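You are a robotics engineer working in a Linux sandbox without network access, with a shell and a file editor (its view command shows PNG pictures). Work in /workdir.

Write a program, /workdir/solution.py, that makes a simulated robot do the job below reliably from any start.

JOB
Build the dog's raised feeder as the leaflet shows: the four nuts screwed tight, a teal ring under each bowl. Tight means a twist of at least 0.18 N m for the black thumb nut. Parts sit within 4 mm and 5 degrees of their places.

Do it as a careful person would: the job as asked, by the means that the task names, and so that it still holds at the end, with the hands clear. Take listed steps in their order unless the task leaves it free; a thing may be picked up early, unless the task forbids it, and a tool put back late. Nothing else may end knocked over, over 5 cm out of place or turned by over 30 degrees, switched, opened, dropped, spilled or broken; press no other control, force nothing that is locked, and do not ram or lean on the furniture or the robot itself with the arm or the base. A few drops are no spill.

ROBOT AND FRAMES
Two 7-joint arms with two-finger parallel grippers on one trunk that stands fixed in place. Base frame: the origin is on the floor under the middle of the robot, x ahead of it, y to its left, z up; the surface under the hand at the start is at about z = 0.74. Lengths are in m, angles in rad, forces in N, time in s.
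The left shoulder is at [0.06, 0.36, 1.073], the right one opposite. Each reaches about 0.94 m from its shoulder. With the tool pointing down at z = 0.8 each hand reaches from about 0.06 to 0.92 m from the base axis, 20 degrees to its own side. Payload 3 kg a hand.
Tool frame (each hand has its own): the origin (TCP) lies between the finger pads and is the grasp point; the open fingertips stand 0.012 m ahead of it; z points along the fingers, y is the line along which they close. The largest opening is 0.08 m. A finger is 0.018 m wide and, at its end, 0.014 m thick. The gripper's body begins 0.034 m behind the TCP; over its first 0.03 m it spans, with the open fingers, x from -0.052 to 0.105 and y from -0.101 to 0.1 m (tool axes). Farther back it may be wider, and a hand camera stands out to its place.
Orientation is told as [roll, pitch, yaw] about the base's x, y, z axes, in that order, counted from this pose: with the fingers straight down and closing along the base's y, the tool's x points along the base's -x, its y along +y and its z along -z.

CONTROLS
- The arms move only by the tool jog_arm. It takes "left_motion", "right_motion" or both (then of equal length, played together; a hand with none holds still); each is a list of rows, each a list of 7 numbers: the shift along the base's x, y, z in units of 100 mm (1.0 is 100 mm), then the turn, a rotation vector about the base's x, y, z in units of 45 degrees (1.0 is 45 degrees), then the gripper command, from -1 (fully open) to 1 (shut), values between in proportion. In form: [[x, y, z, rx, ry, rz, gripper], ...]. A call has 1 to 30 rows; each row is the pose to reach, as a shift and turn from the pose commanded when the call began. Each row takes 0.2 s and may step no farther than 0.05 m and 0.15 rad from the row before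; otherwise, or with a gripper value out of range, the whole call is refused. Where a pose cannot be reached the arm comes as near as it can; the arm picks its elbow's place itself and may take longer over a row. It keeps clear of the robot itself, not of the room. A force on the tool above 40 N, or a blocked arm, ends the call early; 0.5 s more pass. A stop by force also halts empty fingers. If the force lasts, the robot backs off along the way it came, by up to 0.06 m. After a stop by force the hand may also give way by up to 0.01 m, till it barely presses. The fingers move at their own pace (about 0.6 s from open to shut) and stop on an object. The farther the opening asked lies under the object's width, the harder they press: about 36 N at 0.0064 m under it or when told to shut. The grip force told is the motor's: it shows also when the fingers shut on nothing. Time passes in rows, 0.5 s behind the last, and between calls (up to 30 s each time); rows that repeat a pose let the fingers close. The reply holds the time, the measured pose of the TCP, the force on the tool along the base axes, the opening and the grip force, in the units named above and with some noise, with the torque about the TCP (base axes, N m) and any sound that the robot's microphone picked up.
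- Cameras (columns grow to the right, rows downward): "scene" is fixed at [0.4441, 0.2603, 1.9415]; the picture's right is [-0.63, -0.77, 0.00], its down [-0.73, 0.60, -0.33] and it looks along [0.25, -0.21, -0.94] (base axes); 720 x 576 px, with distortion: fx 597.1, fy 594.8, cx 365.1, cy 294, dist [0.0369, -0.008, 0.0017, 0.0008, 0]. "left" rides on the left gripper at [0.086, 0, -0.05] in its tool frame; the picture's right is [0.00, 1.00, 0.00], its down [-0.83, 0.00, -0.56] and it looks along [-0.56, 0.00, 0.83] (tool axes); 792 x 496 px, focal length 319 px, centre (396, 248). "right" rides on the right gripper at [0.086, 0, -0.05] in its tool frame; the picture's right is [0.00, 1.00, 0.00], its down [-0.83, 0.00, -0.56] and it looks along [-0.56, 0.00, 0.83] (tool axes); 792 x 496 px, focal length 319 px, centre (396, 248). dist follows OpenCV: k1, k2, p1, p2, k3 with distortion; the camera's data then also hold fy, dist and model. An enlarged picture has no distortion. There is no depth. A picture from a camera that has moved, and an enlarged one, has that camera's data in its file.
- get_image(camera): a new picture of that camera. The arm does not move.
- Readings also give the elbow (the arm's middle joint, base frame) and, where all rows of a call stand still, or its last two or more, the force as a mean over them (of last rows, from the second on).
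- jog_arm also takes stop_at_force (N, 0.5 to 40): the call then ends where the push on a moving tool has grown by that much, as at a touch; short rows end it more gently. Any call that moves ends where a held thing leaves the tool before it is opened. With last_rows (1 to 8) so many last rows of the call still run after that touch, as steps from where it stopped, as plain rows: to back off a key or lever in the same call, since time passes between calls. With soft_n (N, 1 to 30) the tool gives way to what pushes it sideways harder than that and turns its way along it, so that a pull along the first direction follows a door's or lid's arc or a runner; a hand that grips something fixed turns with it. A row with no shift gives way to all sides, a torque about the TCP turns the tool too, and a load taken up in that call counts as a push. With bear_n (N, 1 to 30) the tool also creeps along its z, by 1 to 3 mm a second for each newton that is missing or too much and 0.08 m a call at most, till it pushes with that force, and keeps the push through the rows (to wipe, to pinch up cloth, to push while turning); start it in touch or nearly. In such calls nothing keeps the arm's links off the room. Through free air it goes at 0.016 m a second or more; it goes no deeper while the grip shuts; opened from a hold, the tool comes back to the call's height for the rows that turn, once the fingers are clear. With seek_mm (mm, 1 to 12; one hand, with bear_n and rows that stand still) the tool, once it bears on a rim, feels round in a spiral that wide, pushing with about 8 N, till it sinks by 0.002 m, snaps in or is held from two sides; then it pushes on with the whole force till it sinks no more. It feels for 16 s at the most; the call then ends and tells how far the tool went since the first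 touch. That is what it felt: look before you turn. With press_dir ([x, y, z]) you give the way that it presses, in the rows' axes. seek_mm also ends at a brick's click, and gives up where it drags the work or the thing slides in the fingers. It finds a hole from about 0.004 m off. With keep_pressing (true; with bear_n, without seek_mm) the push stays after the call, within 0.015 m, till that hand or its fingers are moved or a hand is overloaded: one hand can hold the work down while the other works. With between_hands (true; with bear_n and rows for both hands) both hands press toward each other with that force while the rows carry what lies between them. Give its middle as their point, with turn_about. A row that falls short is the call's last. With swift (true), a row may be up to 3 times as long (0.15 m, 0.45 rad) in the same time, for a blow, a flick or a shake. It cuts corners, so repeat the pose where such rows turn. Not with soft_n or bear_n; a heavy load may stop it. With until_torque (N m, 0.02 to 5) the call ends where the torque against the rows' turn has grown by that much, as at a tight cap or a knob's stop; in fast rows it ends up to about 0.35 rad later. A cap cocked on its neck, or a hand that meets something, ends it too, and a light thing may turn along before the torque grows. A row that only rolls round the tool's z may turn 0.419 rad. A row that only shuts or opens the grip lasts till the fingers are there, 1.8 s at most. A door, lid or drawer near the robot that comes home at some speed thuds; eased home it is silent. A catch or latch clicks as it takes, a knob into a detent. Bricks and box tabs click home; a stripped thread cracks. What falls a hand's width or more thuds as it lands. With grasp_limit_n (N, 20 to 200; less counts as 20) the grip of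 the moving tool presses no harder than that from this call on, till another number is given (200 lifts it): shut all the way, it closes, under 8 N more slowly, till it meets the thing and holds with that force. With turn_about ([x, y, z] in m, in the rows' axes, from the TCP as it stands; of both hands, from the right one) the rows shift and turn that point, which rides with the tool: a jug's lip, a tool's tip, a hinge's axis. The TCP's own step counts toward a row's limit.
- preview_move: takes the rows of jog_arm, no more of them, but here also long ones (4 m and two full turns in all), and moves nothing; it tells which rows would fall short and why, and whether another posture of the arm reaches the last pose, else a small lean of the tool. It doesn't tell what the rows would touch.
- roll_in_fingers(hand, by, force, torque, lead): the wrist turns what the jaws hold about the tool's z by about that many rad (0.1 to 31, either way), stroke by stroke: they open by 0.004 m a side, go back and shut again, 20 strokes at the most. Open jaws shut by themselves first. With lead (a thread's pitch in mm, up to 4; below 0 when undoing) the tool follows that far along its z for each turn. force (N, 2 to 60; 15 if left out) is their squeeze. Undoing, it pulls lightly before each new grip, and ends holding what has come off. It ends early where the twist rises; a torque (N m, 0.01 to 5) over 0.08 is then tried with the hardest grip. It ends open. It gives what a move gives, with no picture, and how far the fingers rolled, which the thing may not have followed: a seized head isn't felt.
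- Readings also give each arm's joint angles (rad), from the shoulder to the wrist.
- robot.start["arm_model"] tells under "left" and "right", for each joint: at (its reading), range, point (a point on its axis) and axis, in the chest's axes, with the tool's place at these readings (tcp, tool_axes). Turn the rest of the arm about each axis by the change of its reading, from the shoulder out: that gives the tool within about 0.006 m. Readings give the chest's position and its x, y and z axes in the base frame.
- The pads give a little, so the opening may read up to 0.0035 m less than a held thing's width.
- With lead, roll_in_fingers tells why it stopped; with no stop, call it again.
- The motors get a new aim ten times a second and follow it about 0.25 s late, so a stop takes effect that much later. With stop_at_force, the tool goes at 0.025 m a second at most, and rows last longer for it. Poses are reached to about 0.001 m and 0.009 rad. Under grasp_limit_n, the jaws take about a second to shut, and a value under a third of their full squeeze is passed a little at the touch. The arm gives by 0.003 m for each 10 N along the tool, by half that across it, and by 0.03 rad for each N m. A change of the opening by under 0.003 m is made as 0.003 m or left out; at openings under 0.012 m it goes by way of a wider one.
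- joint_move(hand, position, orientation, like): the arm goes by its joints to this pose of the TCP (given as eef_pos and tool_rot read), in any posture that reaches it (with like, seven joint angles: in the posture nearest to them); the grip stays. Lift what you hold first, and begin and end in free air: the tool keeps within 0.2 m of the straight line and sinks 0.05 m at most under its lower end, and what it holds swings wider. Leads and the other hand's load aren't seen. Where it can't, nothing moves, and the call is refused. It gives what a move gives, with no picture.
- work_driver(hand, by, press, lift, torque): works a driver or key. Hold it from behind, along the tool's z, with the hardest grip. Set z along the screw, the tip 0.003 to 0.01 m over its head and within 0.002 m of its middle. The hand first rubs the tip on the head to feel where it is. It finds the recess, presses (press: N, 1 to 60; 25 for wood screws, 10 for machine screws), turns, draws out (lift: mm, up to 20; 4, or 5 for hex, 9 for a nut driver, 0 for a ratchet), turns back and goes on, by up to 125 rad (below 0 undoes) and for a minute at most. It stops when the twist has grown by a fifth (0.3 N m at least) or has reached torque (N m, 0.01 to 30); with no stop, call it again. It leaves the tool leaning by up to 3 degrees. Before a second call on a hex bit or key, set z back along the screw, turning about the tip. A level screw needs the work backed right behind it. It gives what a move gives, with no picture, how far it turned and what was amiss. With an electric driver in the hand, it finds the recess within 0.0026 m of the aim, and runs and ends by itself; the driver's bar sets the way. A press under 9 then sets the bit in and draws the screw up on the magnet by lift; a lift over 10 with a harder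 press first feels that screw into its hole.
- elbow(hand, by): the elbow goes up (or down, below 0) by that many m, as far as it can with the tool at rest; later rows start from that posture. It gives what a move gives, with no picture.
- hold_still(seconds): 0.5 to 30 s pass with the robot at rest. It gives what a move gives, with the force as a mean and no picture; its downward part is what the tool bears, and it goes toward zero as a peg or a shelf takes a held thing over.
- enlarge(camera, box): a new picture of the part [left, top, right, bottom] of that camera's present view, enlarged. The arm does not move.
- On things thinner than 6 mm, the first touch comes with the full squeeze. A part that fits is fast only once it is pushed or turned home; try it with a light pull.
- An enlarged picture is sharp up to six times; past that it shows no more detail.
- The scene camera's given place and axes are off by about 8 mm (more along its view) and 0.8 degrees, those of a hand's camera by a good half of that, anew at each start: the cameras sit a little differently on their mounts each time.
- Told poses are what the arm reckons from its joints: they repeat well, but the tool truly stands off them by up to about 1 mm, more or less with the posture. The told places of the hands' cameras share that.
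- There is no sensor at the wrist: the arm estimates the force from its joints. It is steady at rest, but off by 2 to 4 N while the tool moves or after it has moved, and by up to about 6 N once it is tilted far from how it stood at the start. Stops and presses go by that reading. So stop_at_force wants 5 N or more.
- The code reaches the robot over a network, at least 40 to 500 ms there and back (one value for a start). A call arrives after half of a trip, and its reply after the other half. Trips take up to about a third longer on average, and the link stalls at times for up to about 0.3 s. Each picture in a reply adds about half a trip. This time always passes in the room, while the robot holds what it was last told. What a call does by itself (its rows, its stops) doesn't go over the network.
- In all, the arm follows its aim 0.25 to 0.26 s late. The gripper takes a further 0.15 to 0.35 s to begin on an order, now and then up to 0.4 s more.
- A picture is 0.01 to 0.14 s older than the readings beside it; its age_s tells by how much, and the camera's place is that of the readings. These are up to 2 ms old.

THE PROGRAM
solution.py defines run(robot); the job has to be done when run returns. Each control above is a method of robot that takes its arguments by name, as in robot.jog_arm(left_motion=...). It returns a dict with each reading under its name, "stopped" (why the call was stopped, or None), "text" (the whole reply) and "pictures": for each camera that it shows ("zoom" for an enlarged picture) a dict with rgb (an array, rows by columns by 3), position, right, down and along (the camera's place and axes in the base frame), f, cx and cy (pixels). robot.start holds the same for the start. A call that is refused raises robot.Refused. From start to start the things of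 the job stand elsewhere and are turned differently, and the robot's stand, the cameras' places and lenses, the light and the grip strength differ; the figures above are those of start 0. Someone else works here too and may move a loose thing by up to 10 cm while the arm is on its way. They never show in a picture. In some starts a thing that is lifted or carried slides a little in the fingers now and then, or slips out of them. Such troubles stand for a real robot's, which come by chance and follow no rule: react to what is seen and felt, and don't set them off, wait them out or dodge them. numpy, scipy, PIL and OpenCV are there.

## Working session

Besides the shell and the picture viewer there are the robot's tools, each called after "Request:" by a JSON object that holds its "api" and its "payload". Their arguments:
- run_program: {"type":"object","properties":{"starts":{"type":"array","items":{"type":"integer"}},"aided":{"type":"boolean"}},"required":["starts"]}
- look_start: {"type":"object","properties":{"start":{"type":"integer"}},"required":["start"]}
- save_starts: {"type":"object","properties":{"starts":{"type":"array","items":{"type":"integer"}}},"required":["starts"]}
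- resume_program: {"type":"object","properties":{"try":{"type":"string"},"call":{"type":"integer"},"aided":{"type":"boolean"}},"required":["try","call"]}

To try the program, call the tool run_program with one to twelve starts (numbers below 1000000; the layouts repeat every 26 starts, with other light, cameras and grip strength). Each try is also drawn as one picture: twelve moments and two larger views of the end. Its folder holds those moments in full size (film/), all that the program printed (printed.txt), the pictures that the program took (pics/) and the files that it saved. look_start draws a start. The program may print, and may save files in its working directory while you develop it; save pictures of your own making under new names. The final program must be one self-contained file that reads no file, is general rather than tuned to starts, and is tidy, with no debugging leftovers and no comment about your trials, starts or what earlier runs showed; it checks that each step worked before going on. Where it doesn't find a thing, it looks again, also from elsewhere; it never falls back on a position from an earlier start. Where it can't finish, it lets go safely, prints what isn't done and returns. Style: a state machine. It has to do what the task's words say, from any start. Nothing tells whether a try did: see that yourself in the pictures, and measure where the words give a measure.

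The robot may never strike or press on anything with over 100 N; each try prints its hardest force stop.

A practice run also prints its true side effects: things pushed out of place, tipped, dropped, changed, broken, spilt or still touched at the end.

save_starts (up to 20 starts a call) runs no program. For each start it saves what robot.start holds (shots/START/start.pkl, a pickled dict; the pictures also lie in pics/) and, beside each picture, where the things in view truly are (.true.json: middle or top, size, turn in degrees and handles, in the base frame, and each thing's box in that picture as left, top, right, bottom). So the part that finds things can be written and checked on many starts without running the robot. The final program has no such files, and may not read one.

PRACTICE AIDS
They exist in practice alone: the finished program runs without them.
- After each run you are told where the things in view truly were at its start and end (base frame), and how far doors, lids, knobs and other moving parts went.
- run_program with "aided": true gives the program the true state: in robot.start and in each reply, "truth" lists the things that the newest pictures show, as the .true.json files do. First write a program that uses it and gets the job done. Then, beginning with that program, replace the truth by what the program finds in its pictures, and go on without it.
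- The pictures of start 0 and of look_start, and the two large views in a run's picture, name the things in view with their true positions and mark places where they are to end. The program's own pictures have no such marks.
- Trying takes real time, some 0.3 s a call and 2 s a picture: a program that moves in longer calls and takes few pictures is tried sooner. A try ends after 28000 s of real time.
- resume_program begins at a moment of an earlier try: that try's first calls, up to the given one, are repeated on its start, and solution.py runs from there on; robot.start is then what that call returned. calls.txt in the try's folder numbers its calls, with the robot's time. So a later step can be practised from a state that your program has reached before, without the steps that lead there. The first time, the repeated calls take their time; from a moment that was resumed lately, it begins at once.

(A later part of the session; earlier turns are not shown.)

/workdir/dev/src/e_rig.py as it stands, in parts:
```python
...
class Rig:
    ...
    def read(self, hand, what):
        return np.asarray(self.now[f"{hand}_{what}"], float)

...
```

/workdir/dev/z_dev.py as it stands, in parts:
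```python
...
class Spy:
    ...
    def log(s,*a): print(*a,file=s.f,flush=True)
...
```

```bash
cd /workdir/dev; cat > drops.py <<'EOF'
import sys,glob,re
for f in sorted(sum((glob.glob(f'/workdir/runs/{a}*/log.txt') for a in sys.argv[1:]),[])):
    print('==',f.split('/')[-2]); L=open(f).read().split('\n'); head=None; last=None
    for l in L:
        w=l.split()
        if not w: continue
        l=re.sub(r'\s+',' ',l).replace("'",'')
        if w[0]=='FETCH':
            head=l[6:]
            if float(l.split('cost ')[1].split()[0])>4.5 or 'None' in l and 'leg' in l: print(head); head=None
        elif w[0] in('odd:','true:'):
            if w[1]!='[]' and (w[0],l)!=last: print('  ',l[:260])
            if w[0]=='true:': last=(w[0],l)
        elif w[0] in('DROPPED','TROUBLE','CRASH','END') and 'injected' not in l:
            if head: print(head); head=None
            print('  ',l[:130])
EOF
python drops.py 019
```

```text
== 019_start130
t13 c18 right nut [0.621 0.143 0.75 ] -> None [ 0.721 -0.263 0.758] cost 1.7 tilt 0
    DROPPED at [0.655 0.004 0.96 ]
t119 c62 left leg [0.709 0.343 0.783] -> 0 [0.695 0.245 0.796] cost 2.2 tilt 0
    DROPPED at [0.708 0.343 0.96 ]
    true: [(whi, [659, 331, 761], 90)]
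t278 c129 left leg [0.554 0.305 0.775] -> 0 [0.695 0.245 0.796] cost 2.1 tilt 0
    DROPPED at [0.554 0.305 0.96 ]
    true: [(whi, [659, 331, 761], 90), (whi, [354, 264, 13], 90)]
t372 c175 left nut [0.795 0.352 0.758] -> None [0.6 0.342 0.758] cost 2.5 tilt 5
    DROPPED at [0.795 0.352 0.96 ]
    odd: [(leg, err [-0.2 -0.5 0.5] tilt 90/90.0)] 
    odd: [(leg, err [ 0.8 -0.1 0.5] tilt 90/90.0)] 
    odd: [(leg, err [ 0.7 -0.1 0.5] tilt 90/90.0)] 
t728 c337 left leg [0.66 0.331 0.762] -> 0 [0.655 0.239 0.796] cost 10.9 tilt 35
    true: [(whi, [655, 240, 796], 180), (whi, [354, 264, 13], 90)]
    odd: [(leg, err [ 229.1 -232.8 -55.9] tilt 0/90.0)] 
   END t866 c391 [1 leg(s) not in place, 1 top(s) not in place, 4 nut(s) not in place, 2 ring(s) not in place, 2 bowl(s) not in place
== 019_start133
t18 c18 left leg [0.767 0.366 0.783] -> 2 [ 0.695 -0.025 0.796] cost 2.1 tilt 0
    DROPPED at [0.731 0.171 0.959]
    odd: [(leg, err [-1.1 1.5 0.1] tilt 90/90.0)] 
    true: [(whi, [794, 292, 774], 90)]
t130 c64 left nut [0.575 0.259 0.75 ] -> None [0.738 0.399 0.758] cost 2.0 tilt 0
    DROPPED at [0.575 0.261 0.883]
    odd: [(leg, err [-0.8 1.3 0.1] tilt 90/90.0)] 
t166 c87 left nut [0.574 0.259 0.75 ] -> None [0.738 0.399 0.758] cost 2.1 tilt 0
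    DROPPED at [0.671 0.342 0.959]
    odd: [(leg, err [-0.7 1. 0.1] tilt 90/90.0)] 
t213 c111 left leg [0.902 0.4 0.783] -> 1 [0.834 0.296 0.796] cost 3.0 tilt 20
    DROPPED at [0.903 0.4 0.931]
    odd: [(leg, err [-0.1 0.6 0.1] tilt 90/90.0), (leg, err [-0. 0. 0.5] tilt 90/90.0), (leg, err [-0.8 0.1 1.3] tilt 99/90.0)] 
    true: [(whi, [961, 378, 759], 99), (whi, [950, 299, 753], 90), (whi, [794, 292, 774], 90)]
t343 c174 left leg [0.794 0.293 0.774] -> None [0.696 0.072 0.774] cost 3.7 tilt 11
t393 c193 left leg [0.692 0.073 0.774] -> 2 [ 0.695 -0.025 0.796] cost 11.0 tilt 30
t455 c226 left nut [0.934 0.221 0.75 ] -> None [ 0.617 -0.281 0.758] cost 11.2 tilt 45
    odd: [(leg, err [-0.6 -0.6 0.5] tilt 90/90.0), (leg, err [-1.3 -0.5 2.2] tilt 99/90.0)] 
    true: [(whi, [961, 378, 759], 99), (whi, [950, 299, 753], 90), (whi, [636, -25, 796], 180)]
   END t576 c259 [2 leg(s) not in place, 1 top(s) not in place, 4 nut(s) not in place, 2 ring(s) not in place, 2 bowl(s) not in place
== 019_start138
t74 c38 left nut [0.607 0.246 0.75 ] -> None [0.6 0.342 0.758] cost 2.1 tilt 5
    DROPPED at [0.6 0.342 0.96 ]
    true: [(bla, [631, 200, 753], 90)]
    odd: [(nut, err [-0.3 0.2 0.5] tilt 90/90.0)] 
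t141 c80 left leg [0.81 0.35 0.783] -> 0 [0.695 0.245 0.796] cost 2.1 tilt 0
    DROPPED at [0.694 0.245 0.948]
    odd: [(nut, err [-0.4 0.1 0.5] tilt 90/90.0)] 
t276 c146 left leg [0.705 0.354 0.783] -> 1 [0.836 0.244 0.796] cost 2.2 tilt 5
    DROPPED at [0.825 0.254 0.96 ]
    true: [(whi, [733, 366, 775], 66), (bla, [631, 200, 753], 90)]
    odd: [(nut, err [-0.5 0.2 0.5] tilt 90/90.0)] 
    odd: [(nut, err [-0.6 0.4 0.5] tilt 90/90.0)] 
t445 c216 right nut [0.63 0.2 0.754] -> None [ 0.612 -0.294 0.758] cost 24.7 tilt 30
t500 c248 left nut [0.927 0.244 0.75 ] -> None [0.902 0.341 0.758] cost 8.9 tilt 30
    odd: [(leg, err [ 3.4 -0.4 -9.1] tilt 66/90.0)] 
    true: [(whi, [733, 366, 775], 66)]
t550 c280 left leg [0.736 0.366 0.766] -> 3 [ 0.794 -0.075 0.796] cost 16.1 tilt 30
   TROUBLE carry the leg sits too badly in the fingers t579 c294
    true: [(whi, [735, 366, 775], 66)]
   END t687 c337 [1 leg(s) not in place, 1 top(s) not in place, 4 nut(s) not in place, 2 ring(s) not in place, 2 bowl(s) not in place
== 019_start144
t81 c38 left leg [0.818 0.355 0.783] -> 0 [0.745 0.244 0.796] cost 2.2 tilt 0
    DROPPED at [0.818 0.355 0.95 ]
t164 c85 left leg [0.862 0.349 0.783] -> 2 [ 0.745 -0.076 0.796] cost 2.4 tilt 10
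    DROPPED at [0.864 0.349 0.931]
t317 c167 left leg [0.952 0.349 0.783] -> 1 [0.796 0.244 0.796] cost 5.1 tilt 40
t398 c211 right nut [ 0.772 -0.307 0.758] -> 3 [ 0.796 -0.077 0.858] cost 2.1 tilt 5
   TROUBLE fetch the fingers missed the nut t416 c219
t434 c233 left nut [0.752 0.358 0.758] -> 0 [0.655 0.243 0.858] cost 2.5 tilt 0
    DROPPED at [0.692 0.286 0.959]
t607 c325 left nut [0.607 0.316 0.75 ] -> 1 [0.797 0.242 0.858] cost 2.9 tilt 15
   END t646 c348 [2 ring(s) not in place, 2 bowl(s) not in place, 1 nut(s) not tight] troubles 4 elbows {left: [0.21, 0.49, 1.05], ri
== 019_start150
    odd: [(leg, err [ 0.1 -0.4 0.5] tilt 90/90.0)] 
    true: [(whi, [549, 355, 753], 90)]
t11 c18 left nut [0.605 0.24 0.75 ] -> None [0.695 0.433 0.758] cost 1.8 tilt 0
    DROPPED at [0.658 0.355 0.96 ]
    odd: [(leg, err [ 0.2 -0.6 0.5] tilt 90/90.0)] 
t74 c42 left leg [0.6 0.325 0.775] -> 0 [0.695 0.344 0.796] cost 2.1 tilt 0
    DROPPED at [0.695 0.345 0.96 ]
    odd: [(leg, err [ 0. -0.6 0.5] tilt 90/90.0), (leg, err [ 1.8 0.8 -4.1] tilt 72/90.0)] 
    true: [(whi, [549, 355, 753], 90), (whi, [645, 288, 763], 72)]
t117 c66 left leg [0.901 0.454 0.783] -> 2 [0.695 0.024 0.796] cost 2.8 tilt 20
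    DROPPED at [0.9 0.455 0.96 ]
    odd: [(leg, err [ 0.2 -0.8 0.5] tilt 90/90.0), (leg, err [ 95.8 -66.9 10.9] tilt 90/90.0)] 
    true: [(whi, [549, 355, 753], 90)]
t208 c113 left leg [0.943 0.307 0.775] -> 3 [0.833 0.022 0.796] cost 5.3 tilt 35
t244 c135 left leg [0.645 0.288 0.764] -> 0 [0.697 0.344 0.796] cost 8.9 tilt 40
   TROUBLE fetch the hand did not get to the leg t256 c141
    odd: [(leg, err [ 0.2 -0.6 0.5] tilt 90/90.0), (leg, err [-0.3 -0.2 0.5] tilt 90/90.0)] 
    true: [(whi, [549, 355, 753], 90), (whi, [640, 293, 753], 90)]
t271 c155 left leg [0.549 0.354 0.754] -> 0 [0.696 0.343 0.796] cost 8.1 tilt 35
t326 c179 left nut [0.925 0.255 0.75 ] -> None [0.761 0.451 0.758] cost 7.9 tilt 30
   TROUBLE fetch the nut is not where it was t337 c183
    odd: [(leg, err [-54. -45.4 -42.5] tilt 0/90.0)] 
t356 c197 left nut [0.879 0.221 0.75 ] -> None [0.731 0.445 0.758] cost 4.4 tilt 15
   TROUBLE fetch stopped in row 7 (left hand): the held thing left the tool; the commanded pose is now the measured one t384 c206
    odd: [(leg, err [-53.9 -45.5 -42.5] tilt 0/90.0)] 
t399 c220 left nut [0.879 0.221 0.75 ] -> None [0.815 0.446 0.758] cost 5.1 tilt 15
t438 c241 right nut [0.617 0.274 0.75 ] -> None [ 0.763 -0.273 0.758] cost 11.8 tilt 30
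t478 c262 left leg [0.639 0.292 0.754] -> 2 [0.695 0.019 0.796] cost 11.0 tilt 30
   TROUBLE release the leg does not sit in its place t529 c286
    odd: [(leg, err [-0.6 -0. -0.5] tilt 90/90.0)] 
    true: [(whi, [662, 95, 754], 90)]
t542 c299 right leg [0.661 0.095 0.754] -> None [0.696 0.169 0.774] cost 10.6 tilt 40
t594 c320 left leg [0.701 0.168 0.774] -> 2 [0.696 0.018 0.796] cost 8.2 tilt 35
   TROUBLE release the base is not where it was t634 c343
    true: [(whi, [697, 19, 796], 180)]
t796 c452 right nut [ 0.764 -0.274 0.758] -> 3 [0.772 0.02 0.858] cost 4.6 tilt 30
   END t834 c476 [2 ring(s) not in place, 2 bowl(s) not in place, 1 nut(s) not tight] troubles 8 elbows {left: [0.23, 0.67, 1.02], ri
== 019_start153
t80 c40 left leg [0.822 0.455 0.783] -> 2 [0.695 0.025 0.796] cost 2.2 tilt 0
    DROPPED at [0.724 0.126 0.96 ]
t117 c63 left nut [0.597 0.211 0.75 ] -> None [0.826 0.447 0.758] cost 2.1 tilt 0
    DROPPED at [0.696 0.313 0.96 ]
t207 c107 left leg [0.763 0.259 0.796] -> 2 [0.694 0.026 0.796] cost 2.1 tilt 5
    DROPPED at [0.723 0.12 0.96 ]
t432 c230 left nut [0.554 0.447 0.75 ] -> 1 [0.779 0.347 0.858] cost 1.9 tilt 0
    DROPPED at [0.729 0.37 0.96 ]
t582 c317 left nut [0.635 0.413 0.758] -> 3 [0.775 0.027 0.858] cost 3.5 tilt 25
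   END t619 c340 [2 ring(s) not in place, 2 bowl(s) not in place, 1 nut(s) not tight] troubles 4 elbows {left: [0.24, 0.47, 1.1], rig
```

```bash
cd /workdir/dev; grep -n "FETCH t478" -A32 ../runs/019_start150/log.txt | grep -v "odd:\|true:\|found" | cut -c1-210; grep -n "FETCH t594" -A16 ../runs/019_start150/log.txt | grep -v "odd:\|true:\|found" | cut -c1-210;  grep -n "FETCH t398" -A5 ../runs/019_start144/log.txt | cut -c1-230; grep -n "FETCH t393" -A12 ../runs/019_start133/log.txt | cut -c1-200;  grep -n "FETCH t728" -A12 ../runs/019_start130/log.txt | cut -c1-200; grep -n "FETCH t271" -A12 ../runs/019_start150/log.txt | cut -c1-200
```

```text
105:FETCH t478 c262 left leg [0.639 0.292 0.754] -> 2 [0.695 0.019 0.796] cost 11.0 tilt 30
106-   part leg score 0.96 moved [0.1 0.4 0. ] err [ 0.2 -0.1  0.5] tilt 90/90.0
107-     | 272 jog_arm left hand out of reach, approached as far as the arm can: row 13 (row 13: joint 1 at its end (1 is at the shou {'l': ([0.6785, 0.0667, 0.9597], [-0.7, -1.5, 1.7])}
108-     | 273 jog_arm left hand out of reach, approached as far as the arm can: row 1 (row 1: joint 1 at its end (1 is at the should {'l': ([0.6781, 0.0662, 0.96], [-0.3, -1.8, 1.8])}
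109-   hold leg 0.91 moved [0.3 0.1 0.6] rot [-0.  0. -0.] err [ 1.1 -0.  -0.1] tilt 160/19.9 | planned err [ 0.8 -0.5  0.1] tilt 160/19.9
110-   frame 0.7 moved [-0.5  1.2  0. ] -0.04 err [-0.7  0.3  0. ] tilt 0/0.0 dyaw 0.3
111-   rod 0.88 0.91 OPEN
112-     | 277 jog_arm left hand out of reach, approached as far as the arm can: row 1 (row 1: joint 1 at its end (1 is at the should {'l': ([0.6779, 0.0662, 0.9602], [-0.2, -1.6, 1.8])}
113-     | 278 jog_arm left hand out of reach, approached as far as the arm can: row 1 (row 1: joint 1 at its end (1 is at the should {'l': ([0.6779, 0.0662, 0.9601], [-0.2, -1.6, 1.9])}
114-     | 281 jog_arm stopped in row 21 (left hand): the force on the tool changed by as much as was asked; the commanded pose now l {'l': ([0.6778, 0.0656, 0.8379], [0.0, -1.2, 3.0])}
115-   feel short 10.3
116-     | 282 jog_arm left hand out of reach, approached as far as the arm can: row 3 (row 3: joint 1, 2 at its end (1 is at the sho ; the left tool went since the first touch: [0.0017, -0.0001, -0.0083] ; sto
117-   frame 0.84 moved [ 2.4 -0.3  0. ] 0.30 err [1.7 1.  0. ] tilt 0/0.0 dyaw -0.4
118-   seated leg False 0.17 0.01 [-6.7  0.9 -0.1] err [ 28.6 -74.8  41.5] tilt 90/0.2
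119-TROUBLE release the leg does not sit in its place t529 c286
120-RECOVER t529 c286
121-SURVEY t531 c287
122-   seated leg True 0.91 0.93 [ 0.3 -0.8  0.6] err [ 0.1 -0.5  0.2] tilt 0/0.3
123-   seated leg True 0.87 0.91 [ 0.6 -0.5  1.1] err [ 0.4 -0.8  0.7] tilt 0/0.1
124-   seated leg True 0.84 0.84 [-0.  -0.5  1. ] err [-0.2 -0.8  0.6] tilt 0/0.4
128-FETCH t542 c299 right leg [0.661 0.095 0.754] -> None [0.696 0.169 0.774] cost 10.6 tilt 40
129-   part leg score 0.84 moved [ 1.1 -0.5  0. ] err [ 0.4 -0.6 -0.5] tilt 90/90.0
130-   hold leg 0.21 NONE | planned err [ 0.3 -1.3 -1.9] tilt 90/90.1
131-   part leg score 0.80 moved [ 4.9 -1.4  0. ] err [ 0.1 -1.1  0.1] tilt 90/90.0
132-FETCH t594 c320 left leg [0.701 0.168 0.774] -> 2 [0.696 0.018 0.796] cost 8.2 tilt 35
133-   part leg score 0.85 moved [0.1 1.3 0. ] err [0.2 0.2 0.1] tilt 90/90.0
134-   hold leg 0.9 moved [ 0.4 -0.2  0.1] rot [ 0.2  0.1 -0.3] err [-0.   0.7 -0.6] tilt 180/0.4 | planned err [ 0.2  0.7 -0.2] tilt 180/0.4
135-   frame 0.9 moved [0. 0. 0.] 0.00 err [ 0.3 -0.   0. ] tilt 0/0.0 dyaw -0.4
136-   rod 0.98 0.85 moved [0.7 1.  0. ]
137-   frame 0.14 NONE
132:FETCH t594 c320 left leg [0.701 0.168 0.774] -> 2 [0.696 0.018 0.796] cost 8.2 tilt 35
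133-   part leg score 0.85 moved [0.1 1.3 0. ] err [0.2 0.2 0.1] tilt 90/90.0
134-   hold leg 0.9 moved [ 0.4 -0.2  0.1] rot [ 0.2  0.1 -0.3] err [-0.   0.7 -0.6] tilt 180/0.4 | planned err [ 0.2  0.7 -0.2] tilt 180/0.4
135-   frame 0.9 moved [0. 0. 0.] 0.00 err [ 0.3 -0.   0. ] tilt 0/0.0 dyaw -0.4
136-   rod 0.98 0.85 moved [0.7 1.  0. ]
137-   frame 0.14 NONE
138-TROUBLE release the base is not where it was t634 c343
139-RECOVER t634 c343
140-SURVEY t636 c344
141-   seated leg True 0.87 0.91 [ 0.5 -0.6  0.8] err [ 0.  -0.5  0.4] tilt 0/0.1
142-   seated leg True 0.86 0.91 [ 0.8 -0.3  1.1] err [ 0.3 -0.7  0.7] tilt 0/0.3
143-   seated leg True 0.86 0.88 [1.  0.2 0.8] err [-0.1 -0.6  0.4] tilt 180/0.3
144-   seated leg True 0.84 0.82 [ 0.1 -0.4  0.9] err [ 0.  -0.7  0.5] tilt 0/0.3
148-DRAW_NEAR t648 c356
82:FETCH t398 c211 right nut [ 0.772 -0.307  0.758] -> 3 [ 0.796 -0.077  0.858] cost 2.1 tilt 5
83-   part nut score 0.95 moved [ 0.2 -0.4  0. ] err [ 1.2 -0.3  0. ] tilt 0/0.0
84-TROUBLE fetch the fingers missed the nut t416 c219
85-RECOVER t416 c219
86-SURVEY t420 c221
87-   found 8 BA(726,83,761) l0(655,243,796) l1(795,243,796) l2(656,-77,796) l3(796,-77,796) TO0(726,83,841) b(873,-198,772) b(898,-442,770,L10) r(700,-416,756) r(669,-211,756) PA(813,434,748) BO(796,-276,748) n(693,349,758) n(607
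66:FETCH t393 c193 left leg [0.692 0.073 0.774] -> 2 [ 0.695 -0.025  0.796] cost 11.0 tilt 30
67-   part leg score 0.85 moved [ 0.6 -0.2  0. ] err [0.7 0.9 0.1] tilt 90/90.0
68-   hold leg 1.0 moved [1.3 0.  2.4] rot [0.  1.5 0. ] err [0.6 0.5 0.5] tilt 180/1.3 | planned err [-1.1 -1.5  0.6] tilt 180/0.3
69-   frame 0.92 moved [ 0.1 -0.4  0. ] 0.02 err [-0.2 -0.2  0. ] tilt 0/0.0 dyaw 0.0
70-   rod 0.0 0.0 OPEN
71-   frame 0.92 moved [-0.2  0.5  0. ] -0.04 err [-0.4  0.3 -0. ] tilt 0/0.0 dyaw -0.0
72-   seated leg True 0.93 0.97 [-0.1 -0.1  0.6] err [-0.6  0.2  0.2] tilt 180/0.1
73-DRAW_NEAR t431 c214
74-   frame 0.93 moved [ 0.7 -0.3  0. ] -0.09 err [ 0.3 -0.1 -0. ] tilt 0/0.0 dyaw -0.1
75-   frame 0.76 moved [1.7 0.6 0. ] 0.00 err [ 0.6  0.6 -0. ] tilt 0/0.0 dyaw -0.1
76-FETCH t455 c226 left nut [0.934 0.221 0.75 ] -> None [ 0.617 -0.281  0.758] cost 11.2 tilt 45
77-   part nut score 0.91 moved [0.3 0.  0. ] err [0.3 0.2 0. ] tilt 0/0.0
78-   hold nut 0.51 moved [ 0.1  0.2 -1.6] rot [-0.1 -0.2 -0. ] err [0.4 0.3 2.1] tilt 1/0.4 | planned err [1.4 0.5 0.9] tilt 1/0.2
114:FETCH t728 c337 left leg [0.66  0.331 0.762] -> 0 [0.655 0.239 0.796] cost 10.9 tilt 35
115-   part leg score 0.72 moved [-0.6 -0.6  0. ] err [ 0.1 -0.7  0.5] tilt 90/90.0
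116-   hold leg 0.85 moved [ 0.8  0.1 -0.7] rot [-0.1  0.1  0.1] err [ 0.7  0.8 -0.4] tilt 180/0.3 | planned err [ 0.6 -0.2 -0.2] tilt 180/0.2
117-   frame 0.0 moved [0.5 1.5 0. ] -0.12 err [1.  1.1 0. ] tilt 0/0.0 dyaw 0.3
118-   rod 0.99 0.93 moved [-0.1 -1.9  0. ]
119-   frame 0.0 moved [0.3 2.1 0. ] 0.02 err [1.1 1.4 0. ] tilt 0/0.0 dyaw 0.4
120-   seated leg True 0.91 0.93 [ 0.4 -0.8  0.3] err [ 1.5  0.2 -0.1] tilt 180/0.4
121-SURVEY t792 c360
122-   seated leg True 0.78 0.91 [0.4 0.8 0.7] err [ 0.7 -0.3  0.3] tilt 180/0.1
123-   seated leg True 0.77 0.9 [0.8 0.2 1.4] err [ 0.  -0.1  1. ] tilt 0/0.3
124-   seated leg True 0.74 0.85 [ 0.9 -0.1  0.7] err [-0.1 -0.2  0.3] tilt 0/0.2
125-   found 8 BA(726,79,761) l0(655,239,796) l1(795,240,796) l2(657,-81,796) TO(764,483,772) b(846,-197,772) b(852,-407,772) r(605,-255,756) r(647,-445,753,L5) PA(763,435,748) BO(745,-276,748) n(566,
126-   odd: [] 
64:FETCH t271 c155 left leg [0.549 0.354 0.754] -> 0 [0.696 0.343 0.796] cost 8.1 tilt 35
65-   part leg score 0.85 moved [0.2 0.8 0. ] err [0.3 0.2 0.5] tilt 90/90.0
66-   hold leg 0.66 moved [-0.  -0.3  0.2] rot [ 0.3 -0.1 -0.4] err [-0.4  1.   0.2] tilt 1/0.3 | planned err [-0.3  1.3  0.3] tilt 1/0.1
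67-   frame 0.0 moved [0.2 1.1 0. ] -0.12 err [-0.   0.5  0. ] tilt 0/0.0 dyaw -0.6
68-   rod 0.99 0.91 moved [-0.  -0.8  0. ]
69-     | 173 jog_arm stopped in row 7 (left hand): the force on the tool changed by as much as was asked; the commanded pose now li {'l': ([0.6931, 0.3504, 0.8958], [-0.5, -1.5, -0.5])}
70-   feel short 68.1
71-     | 174 jog_arm the left tool went since the first touch: [-0.0048, -0.0041, -0.0003] ; stopped in row 3 (left hand): it sank and bears again, or is held from two sides; the commanded pose is no
72-   frame 1.0 moved [-1.2 -3.2  0. ] 0.78 err [-0.2 -0.5  0. ] tilt 0/0.0 dyaw 0.2
73-   seated leg True 0.91 0.91 [-0.2 -0.7  0.3] err [ 0.1  0.6 -0.1] tilt 0/0.3
74-FETCH t326 c179 left nut [0.925 0.255 0.75 ] -> None [0.761 0.451 0.758] cost 7.9 tilt 30
75-   part nut score -0.11 moved [-5.6  6.6  0. ] err [40.6 40.3  0. ] tilt 0/0.0
76-TROUBLE fetch the nut is not where it was t337 c183
```

```bash
cd /workdir/dev; cat build.sh; wc -l src/*.py; cat src/a_geo.py src/e_rig.py
```

```text
#!/bin/bash
# build.sh final | dev | skip | drop LEGS NUTS
cd /workdir
cat dev/src/*.py > solution.py
case $1 in
 dev) sed 's/^SKIP_SCREW = True/SKIP_SCREW = False/' dev/z_dev.py >> solution.py;;
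 skip) cat dev/z_dev.py >> solution.py;;
 drop) sed "s/^INJECT = {}/INJECT = {'leg':$2,'nut':$3}/" dev/z_dev.py >> solution.py;;
esac
python -m pyflakes solution.py 2>/dev/null; python -c "import ast;ast.parse(open('/workdir/solution.py').read())"; wc -l solution.py
   95 src/a_geo.py
  270 src/b_vision.py
  326 src/c_parts.py
  361 src/d_plan.py
  109 src/d_scan.py
  132 src/e_rig.py
  365 src/f_job.py
 1658 total
"""Builds the dog's raised feeder: legs, top, nuts, rings and bowls."""
import copy
import functools
import itertools
import re
from dataclasses import dataclass, field, replace
from enum import Enum, auto
from operator import itemgetter

import cv2
import numpy as np
from numpy.linalg import inv, norm
from scipy.spatial.transform import Rotation

MM = 0.001
DEG = np.pi / 180
X, Y, Z = np.eye(3)
HANDS = ("left", "right")
OPEN, SHUT = 0.08, 0.0


# ---------------------------------------------------------------- poses (4 x 4)

def frame(place=(0, 0, 0), axes=np.eye(3)):
    """A pose, or a stack of poses if the arguments are stacks."""
    place, axes = np.asarray(place, float), np.asarray(axes, float)
    pose = np.zeros(np.broadcast_shapes(place.shape[:-1], axes.shape[:-2]) + (4, 4))
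    pose[..., :3, :3], pose[..., :3, 3], pose[..., 3, 3] = axes, place, 1
    return pose


def turn(axis, angle=1.0):
    return frame(axes=Rotation.from_rotvec(np.multiply.outer(angle, axis)).as_matrix())


def carry(pose, points):
    """Points of a pose's own frame, in the frame that the pose is given in."""
    return points @ pose[..., :3, :3].swapaxes(-1, -2) + pose[..., None, :3, 3]


def at(pose):
    return pose[..., :3, 3]


def shifted(pose, by):
    return frame(by) @ pose


def above(pose, height):
    return shifted(pose, (height - at(pose)[2]) * Z)


def turn_between(a, b):
    return Rotation.from_matrix(b[:3, :3] @ a[:3, :3].T).as_rotvec()


def heading(pose):
    return np.arctan2(pose[..., 1, 0], pose[..., 0, 0])


def lean(pose):
    """Angle between a pose's z and the vertical."""
    return np.arccos(np.clip(pose[..., 2, 2], -1, 1))


def quarters(pose):
    """By how many quarter turns a part is tipped over."""
    return round(lean(pose) / (90 * DEG))


def squared(pose):
    """The pose of a round part, spun about its axis till its y is level."""
    axis = pose[:3, 2]
    level = unit(np.cross(Z, axis) if abs(axis[2]) < 0.999 else np.cross(axis, X))
    return frame(at(pose), np.c_[np.cross(level, axis), level, axis])


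def wrapped(angle):
    return (angle + np.pi) % (2 * np.pi) - np.pi


def flat(poses):
    return np.reshape(poses, (-1, 4, 4))


def unit(vectors):
    return vectors / (norm(vectors, axis=-1, keepdims=True) + 1e-12)


def grid(*axes):
    return np.stack(np.meshgrid(*axes, indexing="ij"), -1).reshape(-1, len(axes))


def span(low, high, step):
    return np.linspace(low, high, int(round((high - low) / step)) + 1)


# ---------------------------------------------------------------- the robot

FINGER_WHITE = np.concatenate(both_fingers(MM * grid([9], span(11.5, 13, 0.5), span(-4, 7, 1)), OPEN))


class Trouble(Exception):
    """A step did not go as planned."""


def between(hand, start, goal, shares):
    """Poses on the straight way, rolling the way round that the wrist allows."""
    a, b = (np.r_[place, swing, roll + bearing]
            for place, swing, roll, bearing in (coordinates(hand, pose) for pose in (start, goal)))
    steps = a + np.outer(shares, b - a)
    return frame(steps[:, :3]) @ turn(steps[:, 3:6]) @ turn(Z, steps[:, 6]) @ DOWN


def steps_needed(hand, start, goal, speed):
    way = between(hand, start, goal, span(0, 1, 0.1))
    turning = max(norm(turn_between(a, b)) for a, b in zip(way, way[1:])) / 0.1
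    return max(norm(at(goal) - at(start)) / (0.2 * speed), turning / 0.14)


def eased(steps):
    """Shares of the way that start and end gently and grow by 1 / steps at most."""
    for count in itertools.count(1):
        sizes = np.minimum(0.4 * np.minimum(np.arange(count, 0, -1), np.arange(1, count + 1)), 1)
        if sizes.sum() >= steps:
            return np.cumsum(sizes) / sizes.sum()


class Rig:
    """Both arms with their cameras."""

    def __init__(self, robot):
        self.robot, self.now = robot, robot.start
        self.aim = {hand: self.tool(hand) for hand in HANDS}
        self.jaws = dict.fromkeys(HANDS, OPEN)
        self.lenses = {}

    def read(self, hand, what):
        return np.asarray(self.now[f"{hand}_{what}"], float)

    def tool(self, hand):
        axes = Rotation.from_euler("xyz", self.read(hand, "tool_rot")).as_matrix()
        return frame(self.read(hand, "eef_pos"), axes) @ DOWN

    def rows(self, hand, poses):
        start, twist, rows = self.aim[hand], np.zeros(3), []
        for pose in poses:
            short = turn_between(start, pose)
            twist = min(short, short - 2 * np.pi * unit(short), key=lambda way: norm(way - twist))
            shift, jaws = at(pose) - at(start), 1 - 2 * self.jaws[hand] / OPEN
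            rows.append([*map(float, np.r_[shift / 0.1, twist / (45 * DEG), jaws])])
        return rows

    def act(self, control, aims, **arguments):
        """Runs a control and keeps track of the poses commanded. Returns why it stopped, if it did."""
        self.now = getattr(self.robot, control)(**arguments)
        stopped = self.now["stopped"]
        for hand, aim in aims.items():
            tool = self.tool(hand)
            arrived = norm(at(tool) - at(aim)) < 2.5 * MM and norm(turn_between(aim, tool)) < 0.025
            self.aim[hand] = between(hand, aim, tool, [0.3])[0] if arrived and not stopped else tool
        return stopped

    def jog(self, paths, **options):
        rows = {f"{hand}_motion": self.rows(hand, path) for hand, path in paths.items()}
        return self.act("jog_arm", {hand: path[-1] for hand, path in paths.items()}, **rows, **options)

    def move(self, goals, speed=0.24, **options):
        """Takes hands straight to their goals. Returns whether a touch that was watched for ended it."""
        shares = eased(max(steps_needed(hand, self.aim[hand], goal, speed) for hand, goal in goals.items()))
        paths = {hand: between(hand, self.aim[hand], goal, shares) for hand, goal in goals.items()}
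        for first in range(0, len(shares), 30):
            stopped = self.jog({hand: path[first:first + 30] for hand, path in paths.items()}, **options)
            if stopped and "as much as was asked" in stopped:
                return True
            if stopped:
                raise Trouble(stopped)
        return False

    def grip(self, hands, opening):
        self.jaws.update(dict.fromkeys(hands, opening))
        self.jog({hand: [self.aim[hand]] for hand in hands})

    def screw(self, hand, torque):
        """Turns the nut between the fingers down its thread. Returns the twist at which that ended."""
        for _ in range(5):
            self.now = self.robot.roll_in_fingers(hand=hand, by=31, force=15, torque=torque, lead=1.25)
            self.aim[hand], stopped = self.tool(hand), self.now["stopped"]
            if stopped:
                slipped_at = re.search(r"slip.* ([\d.]+) N m", stopped)
                return torque if "rose to the torque" in stopped else float(slipped_at[1]) if slipped_at else 0.0
        return 0.0

    def unwind(self, hand, goal):
        """Goes to an upright pose nearby, and back to the arm's posture at the start."""
        self.act("joint_move", {hand: goal}, hand=hand, position=at(goal).tolist(),
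                 orientation=[0, 0, float(heading(goal @ DOWN))], like=list(self.robot.start[f"{hand}_joint angles"]))

    def view(self, hand, picture):
        view = View(picture, *self.lenses[hand])
        for corners in np.concatenate(both_fingers(FINGER_BLOCKS, self.read(hand, "width"))):
            view.hide(carry(view.tool, corners))
        return view

    def look(self, hand):
        return self.view(hand, self.robot.get_image(camera=hand)["pictures"][hand])

    def enlarge(self, hand, view, points, border=10):
        """An enlarged picture of the part of the hand's present view that holds these points."""
        pixels = view.project(points)
        low, high = pixels.min(0) - border, pixels.max(0) + border
        size = view.size * np.clip(((high - low) / view.size).max(), 1 / 6, 1)
        corner = np.clip((low + high - size) / 2, 0, view.size - size)
        box = [int(value) for value in (*corner, *(corner + size))]
        return self.robot.enlarge(camera=hand, box=box)["pictures"]["zoom"]

    def calibrate(self, hand):
        """Finds how the hand's camera sits and its colour cast, from its open fingers."""
        view = View(self.robot.get_image(camera=hand)["pictures"][hand])
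        mount, _ = find_mount([view], OPEN)
        view.eye = view.tool @ mount
        zooms = [View(self.enlarge(hand, view, carry(view.tool, edges.reshape(-1, 3))))
                 for edges in both_fingers(FINGER_EDGES, OPEN)]
        mount, found = find_mount(zooms + [view], OPEN, mount)
        view.eye = view.tool @ mount
        self.lenses[hand] = mount, np.median(sample(view.tint(), view.project(carry(view.tool, FINGER_WHITE))), 0)
        return found
```

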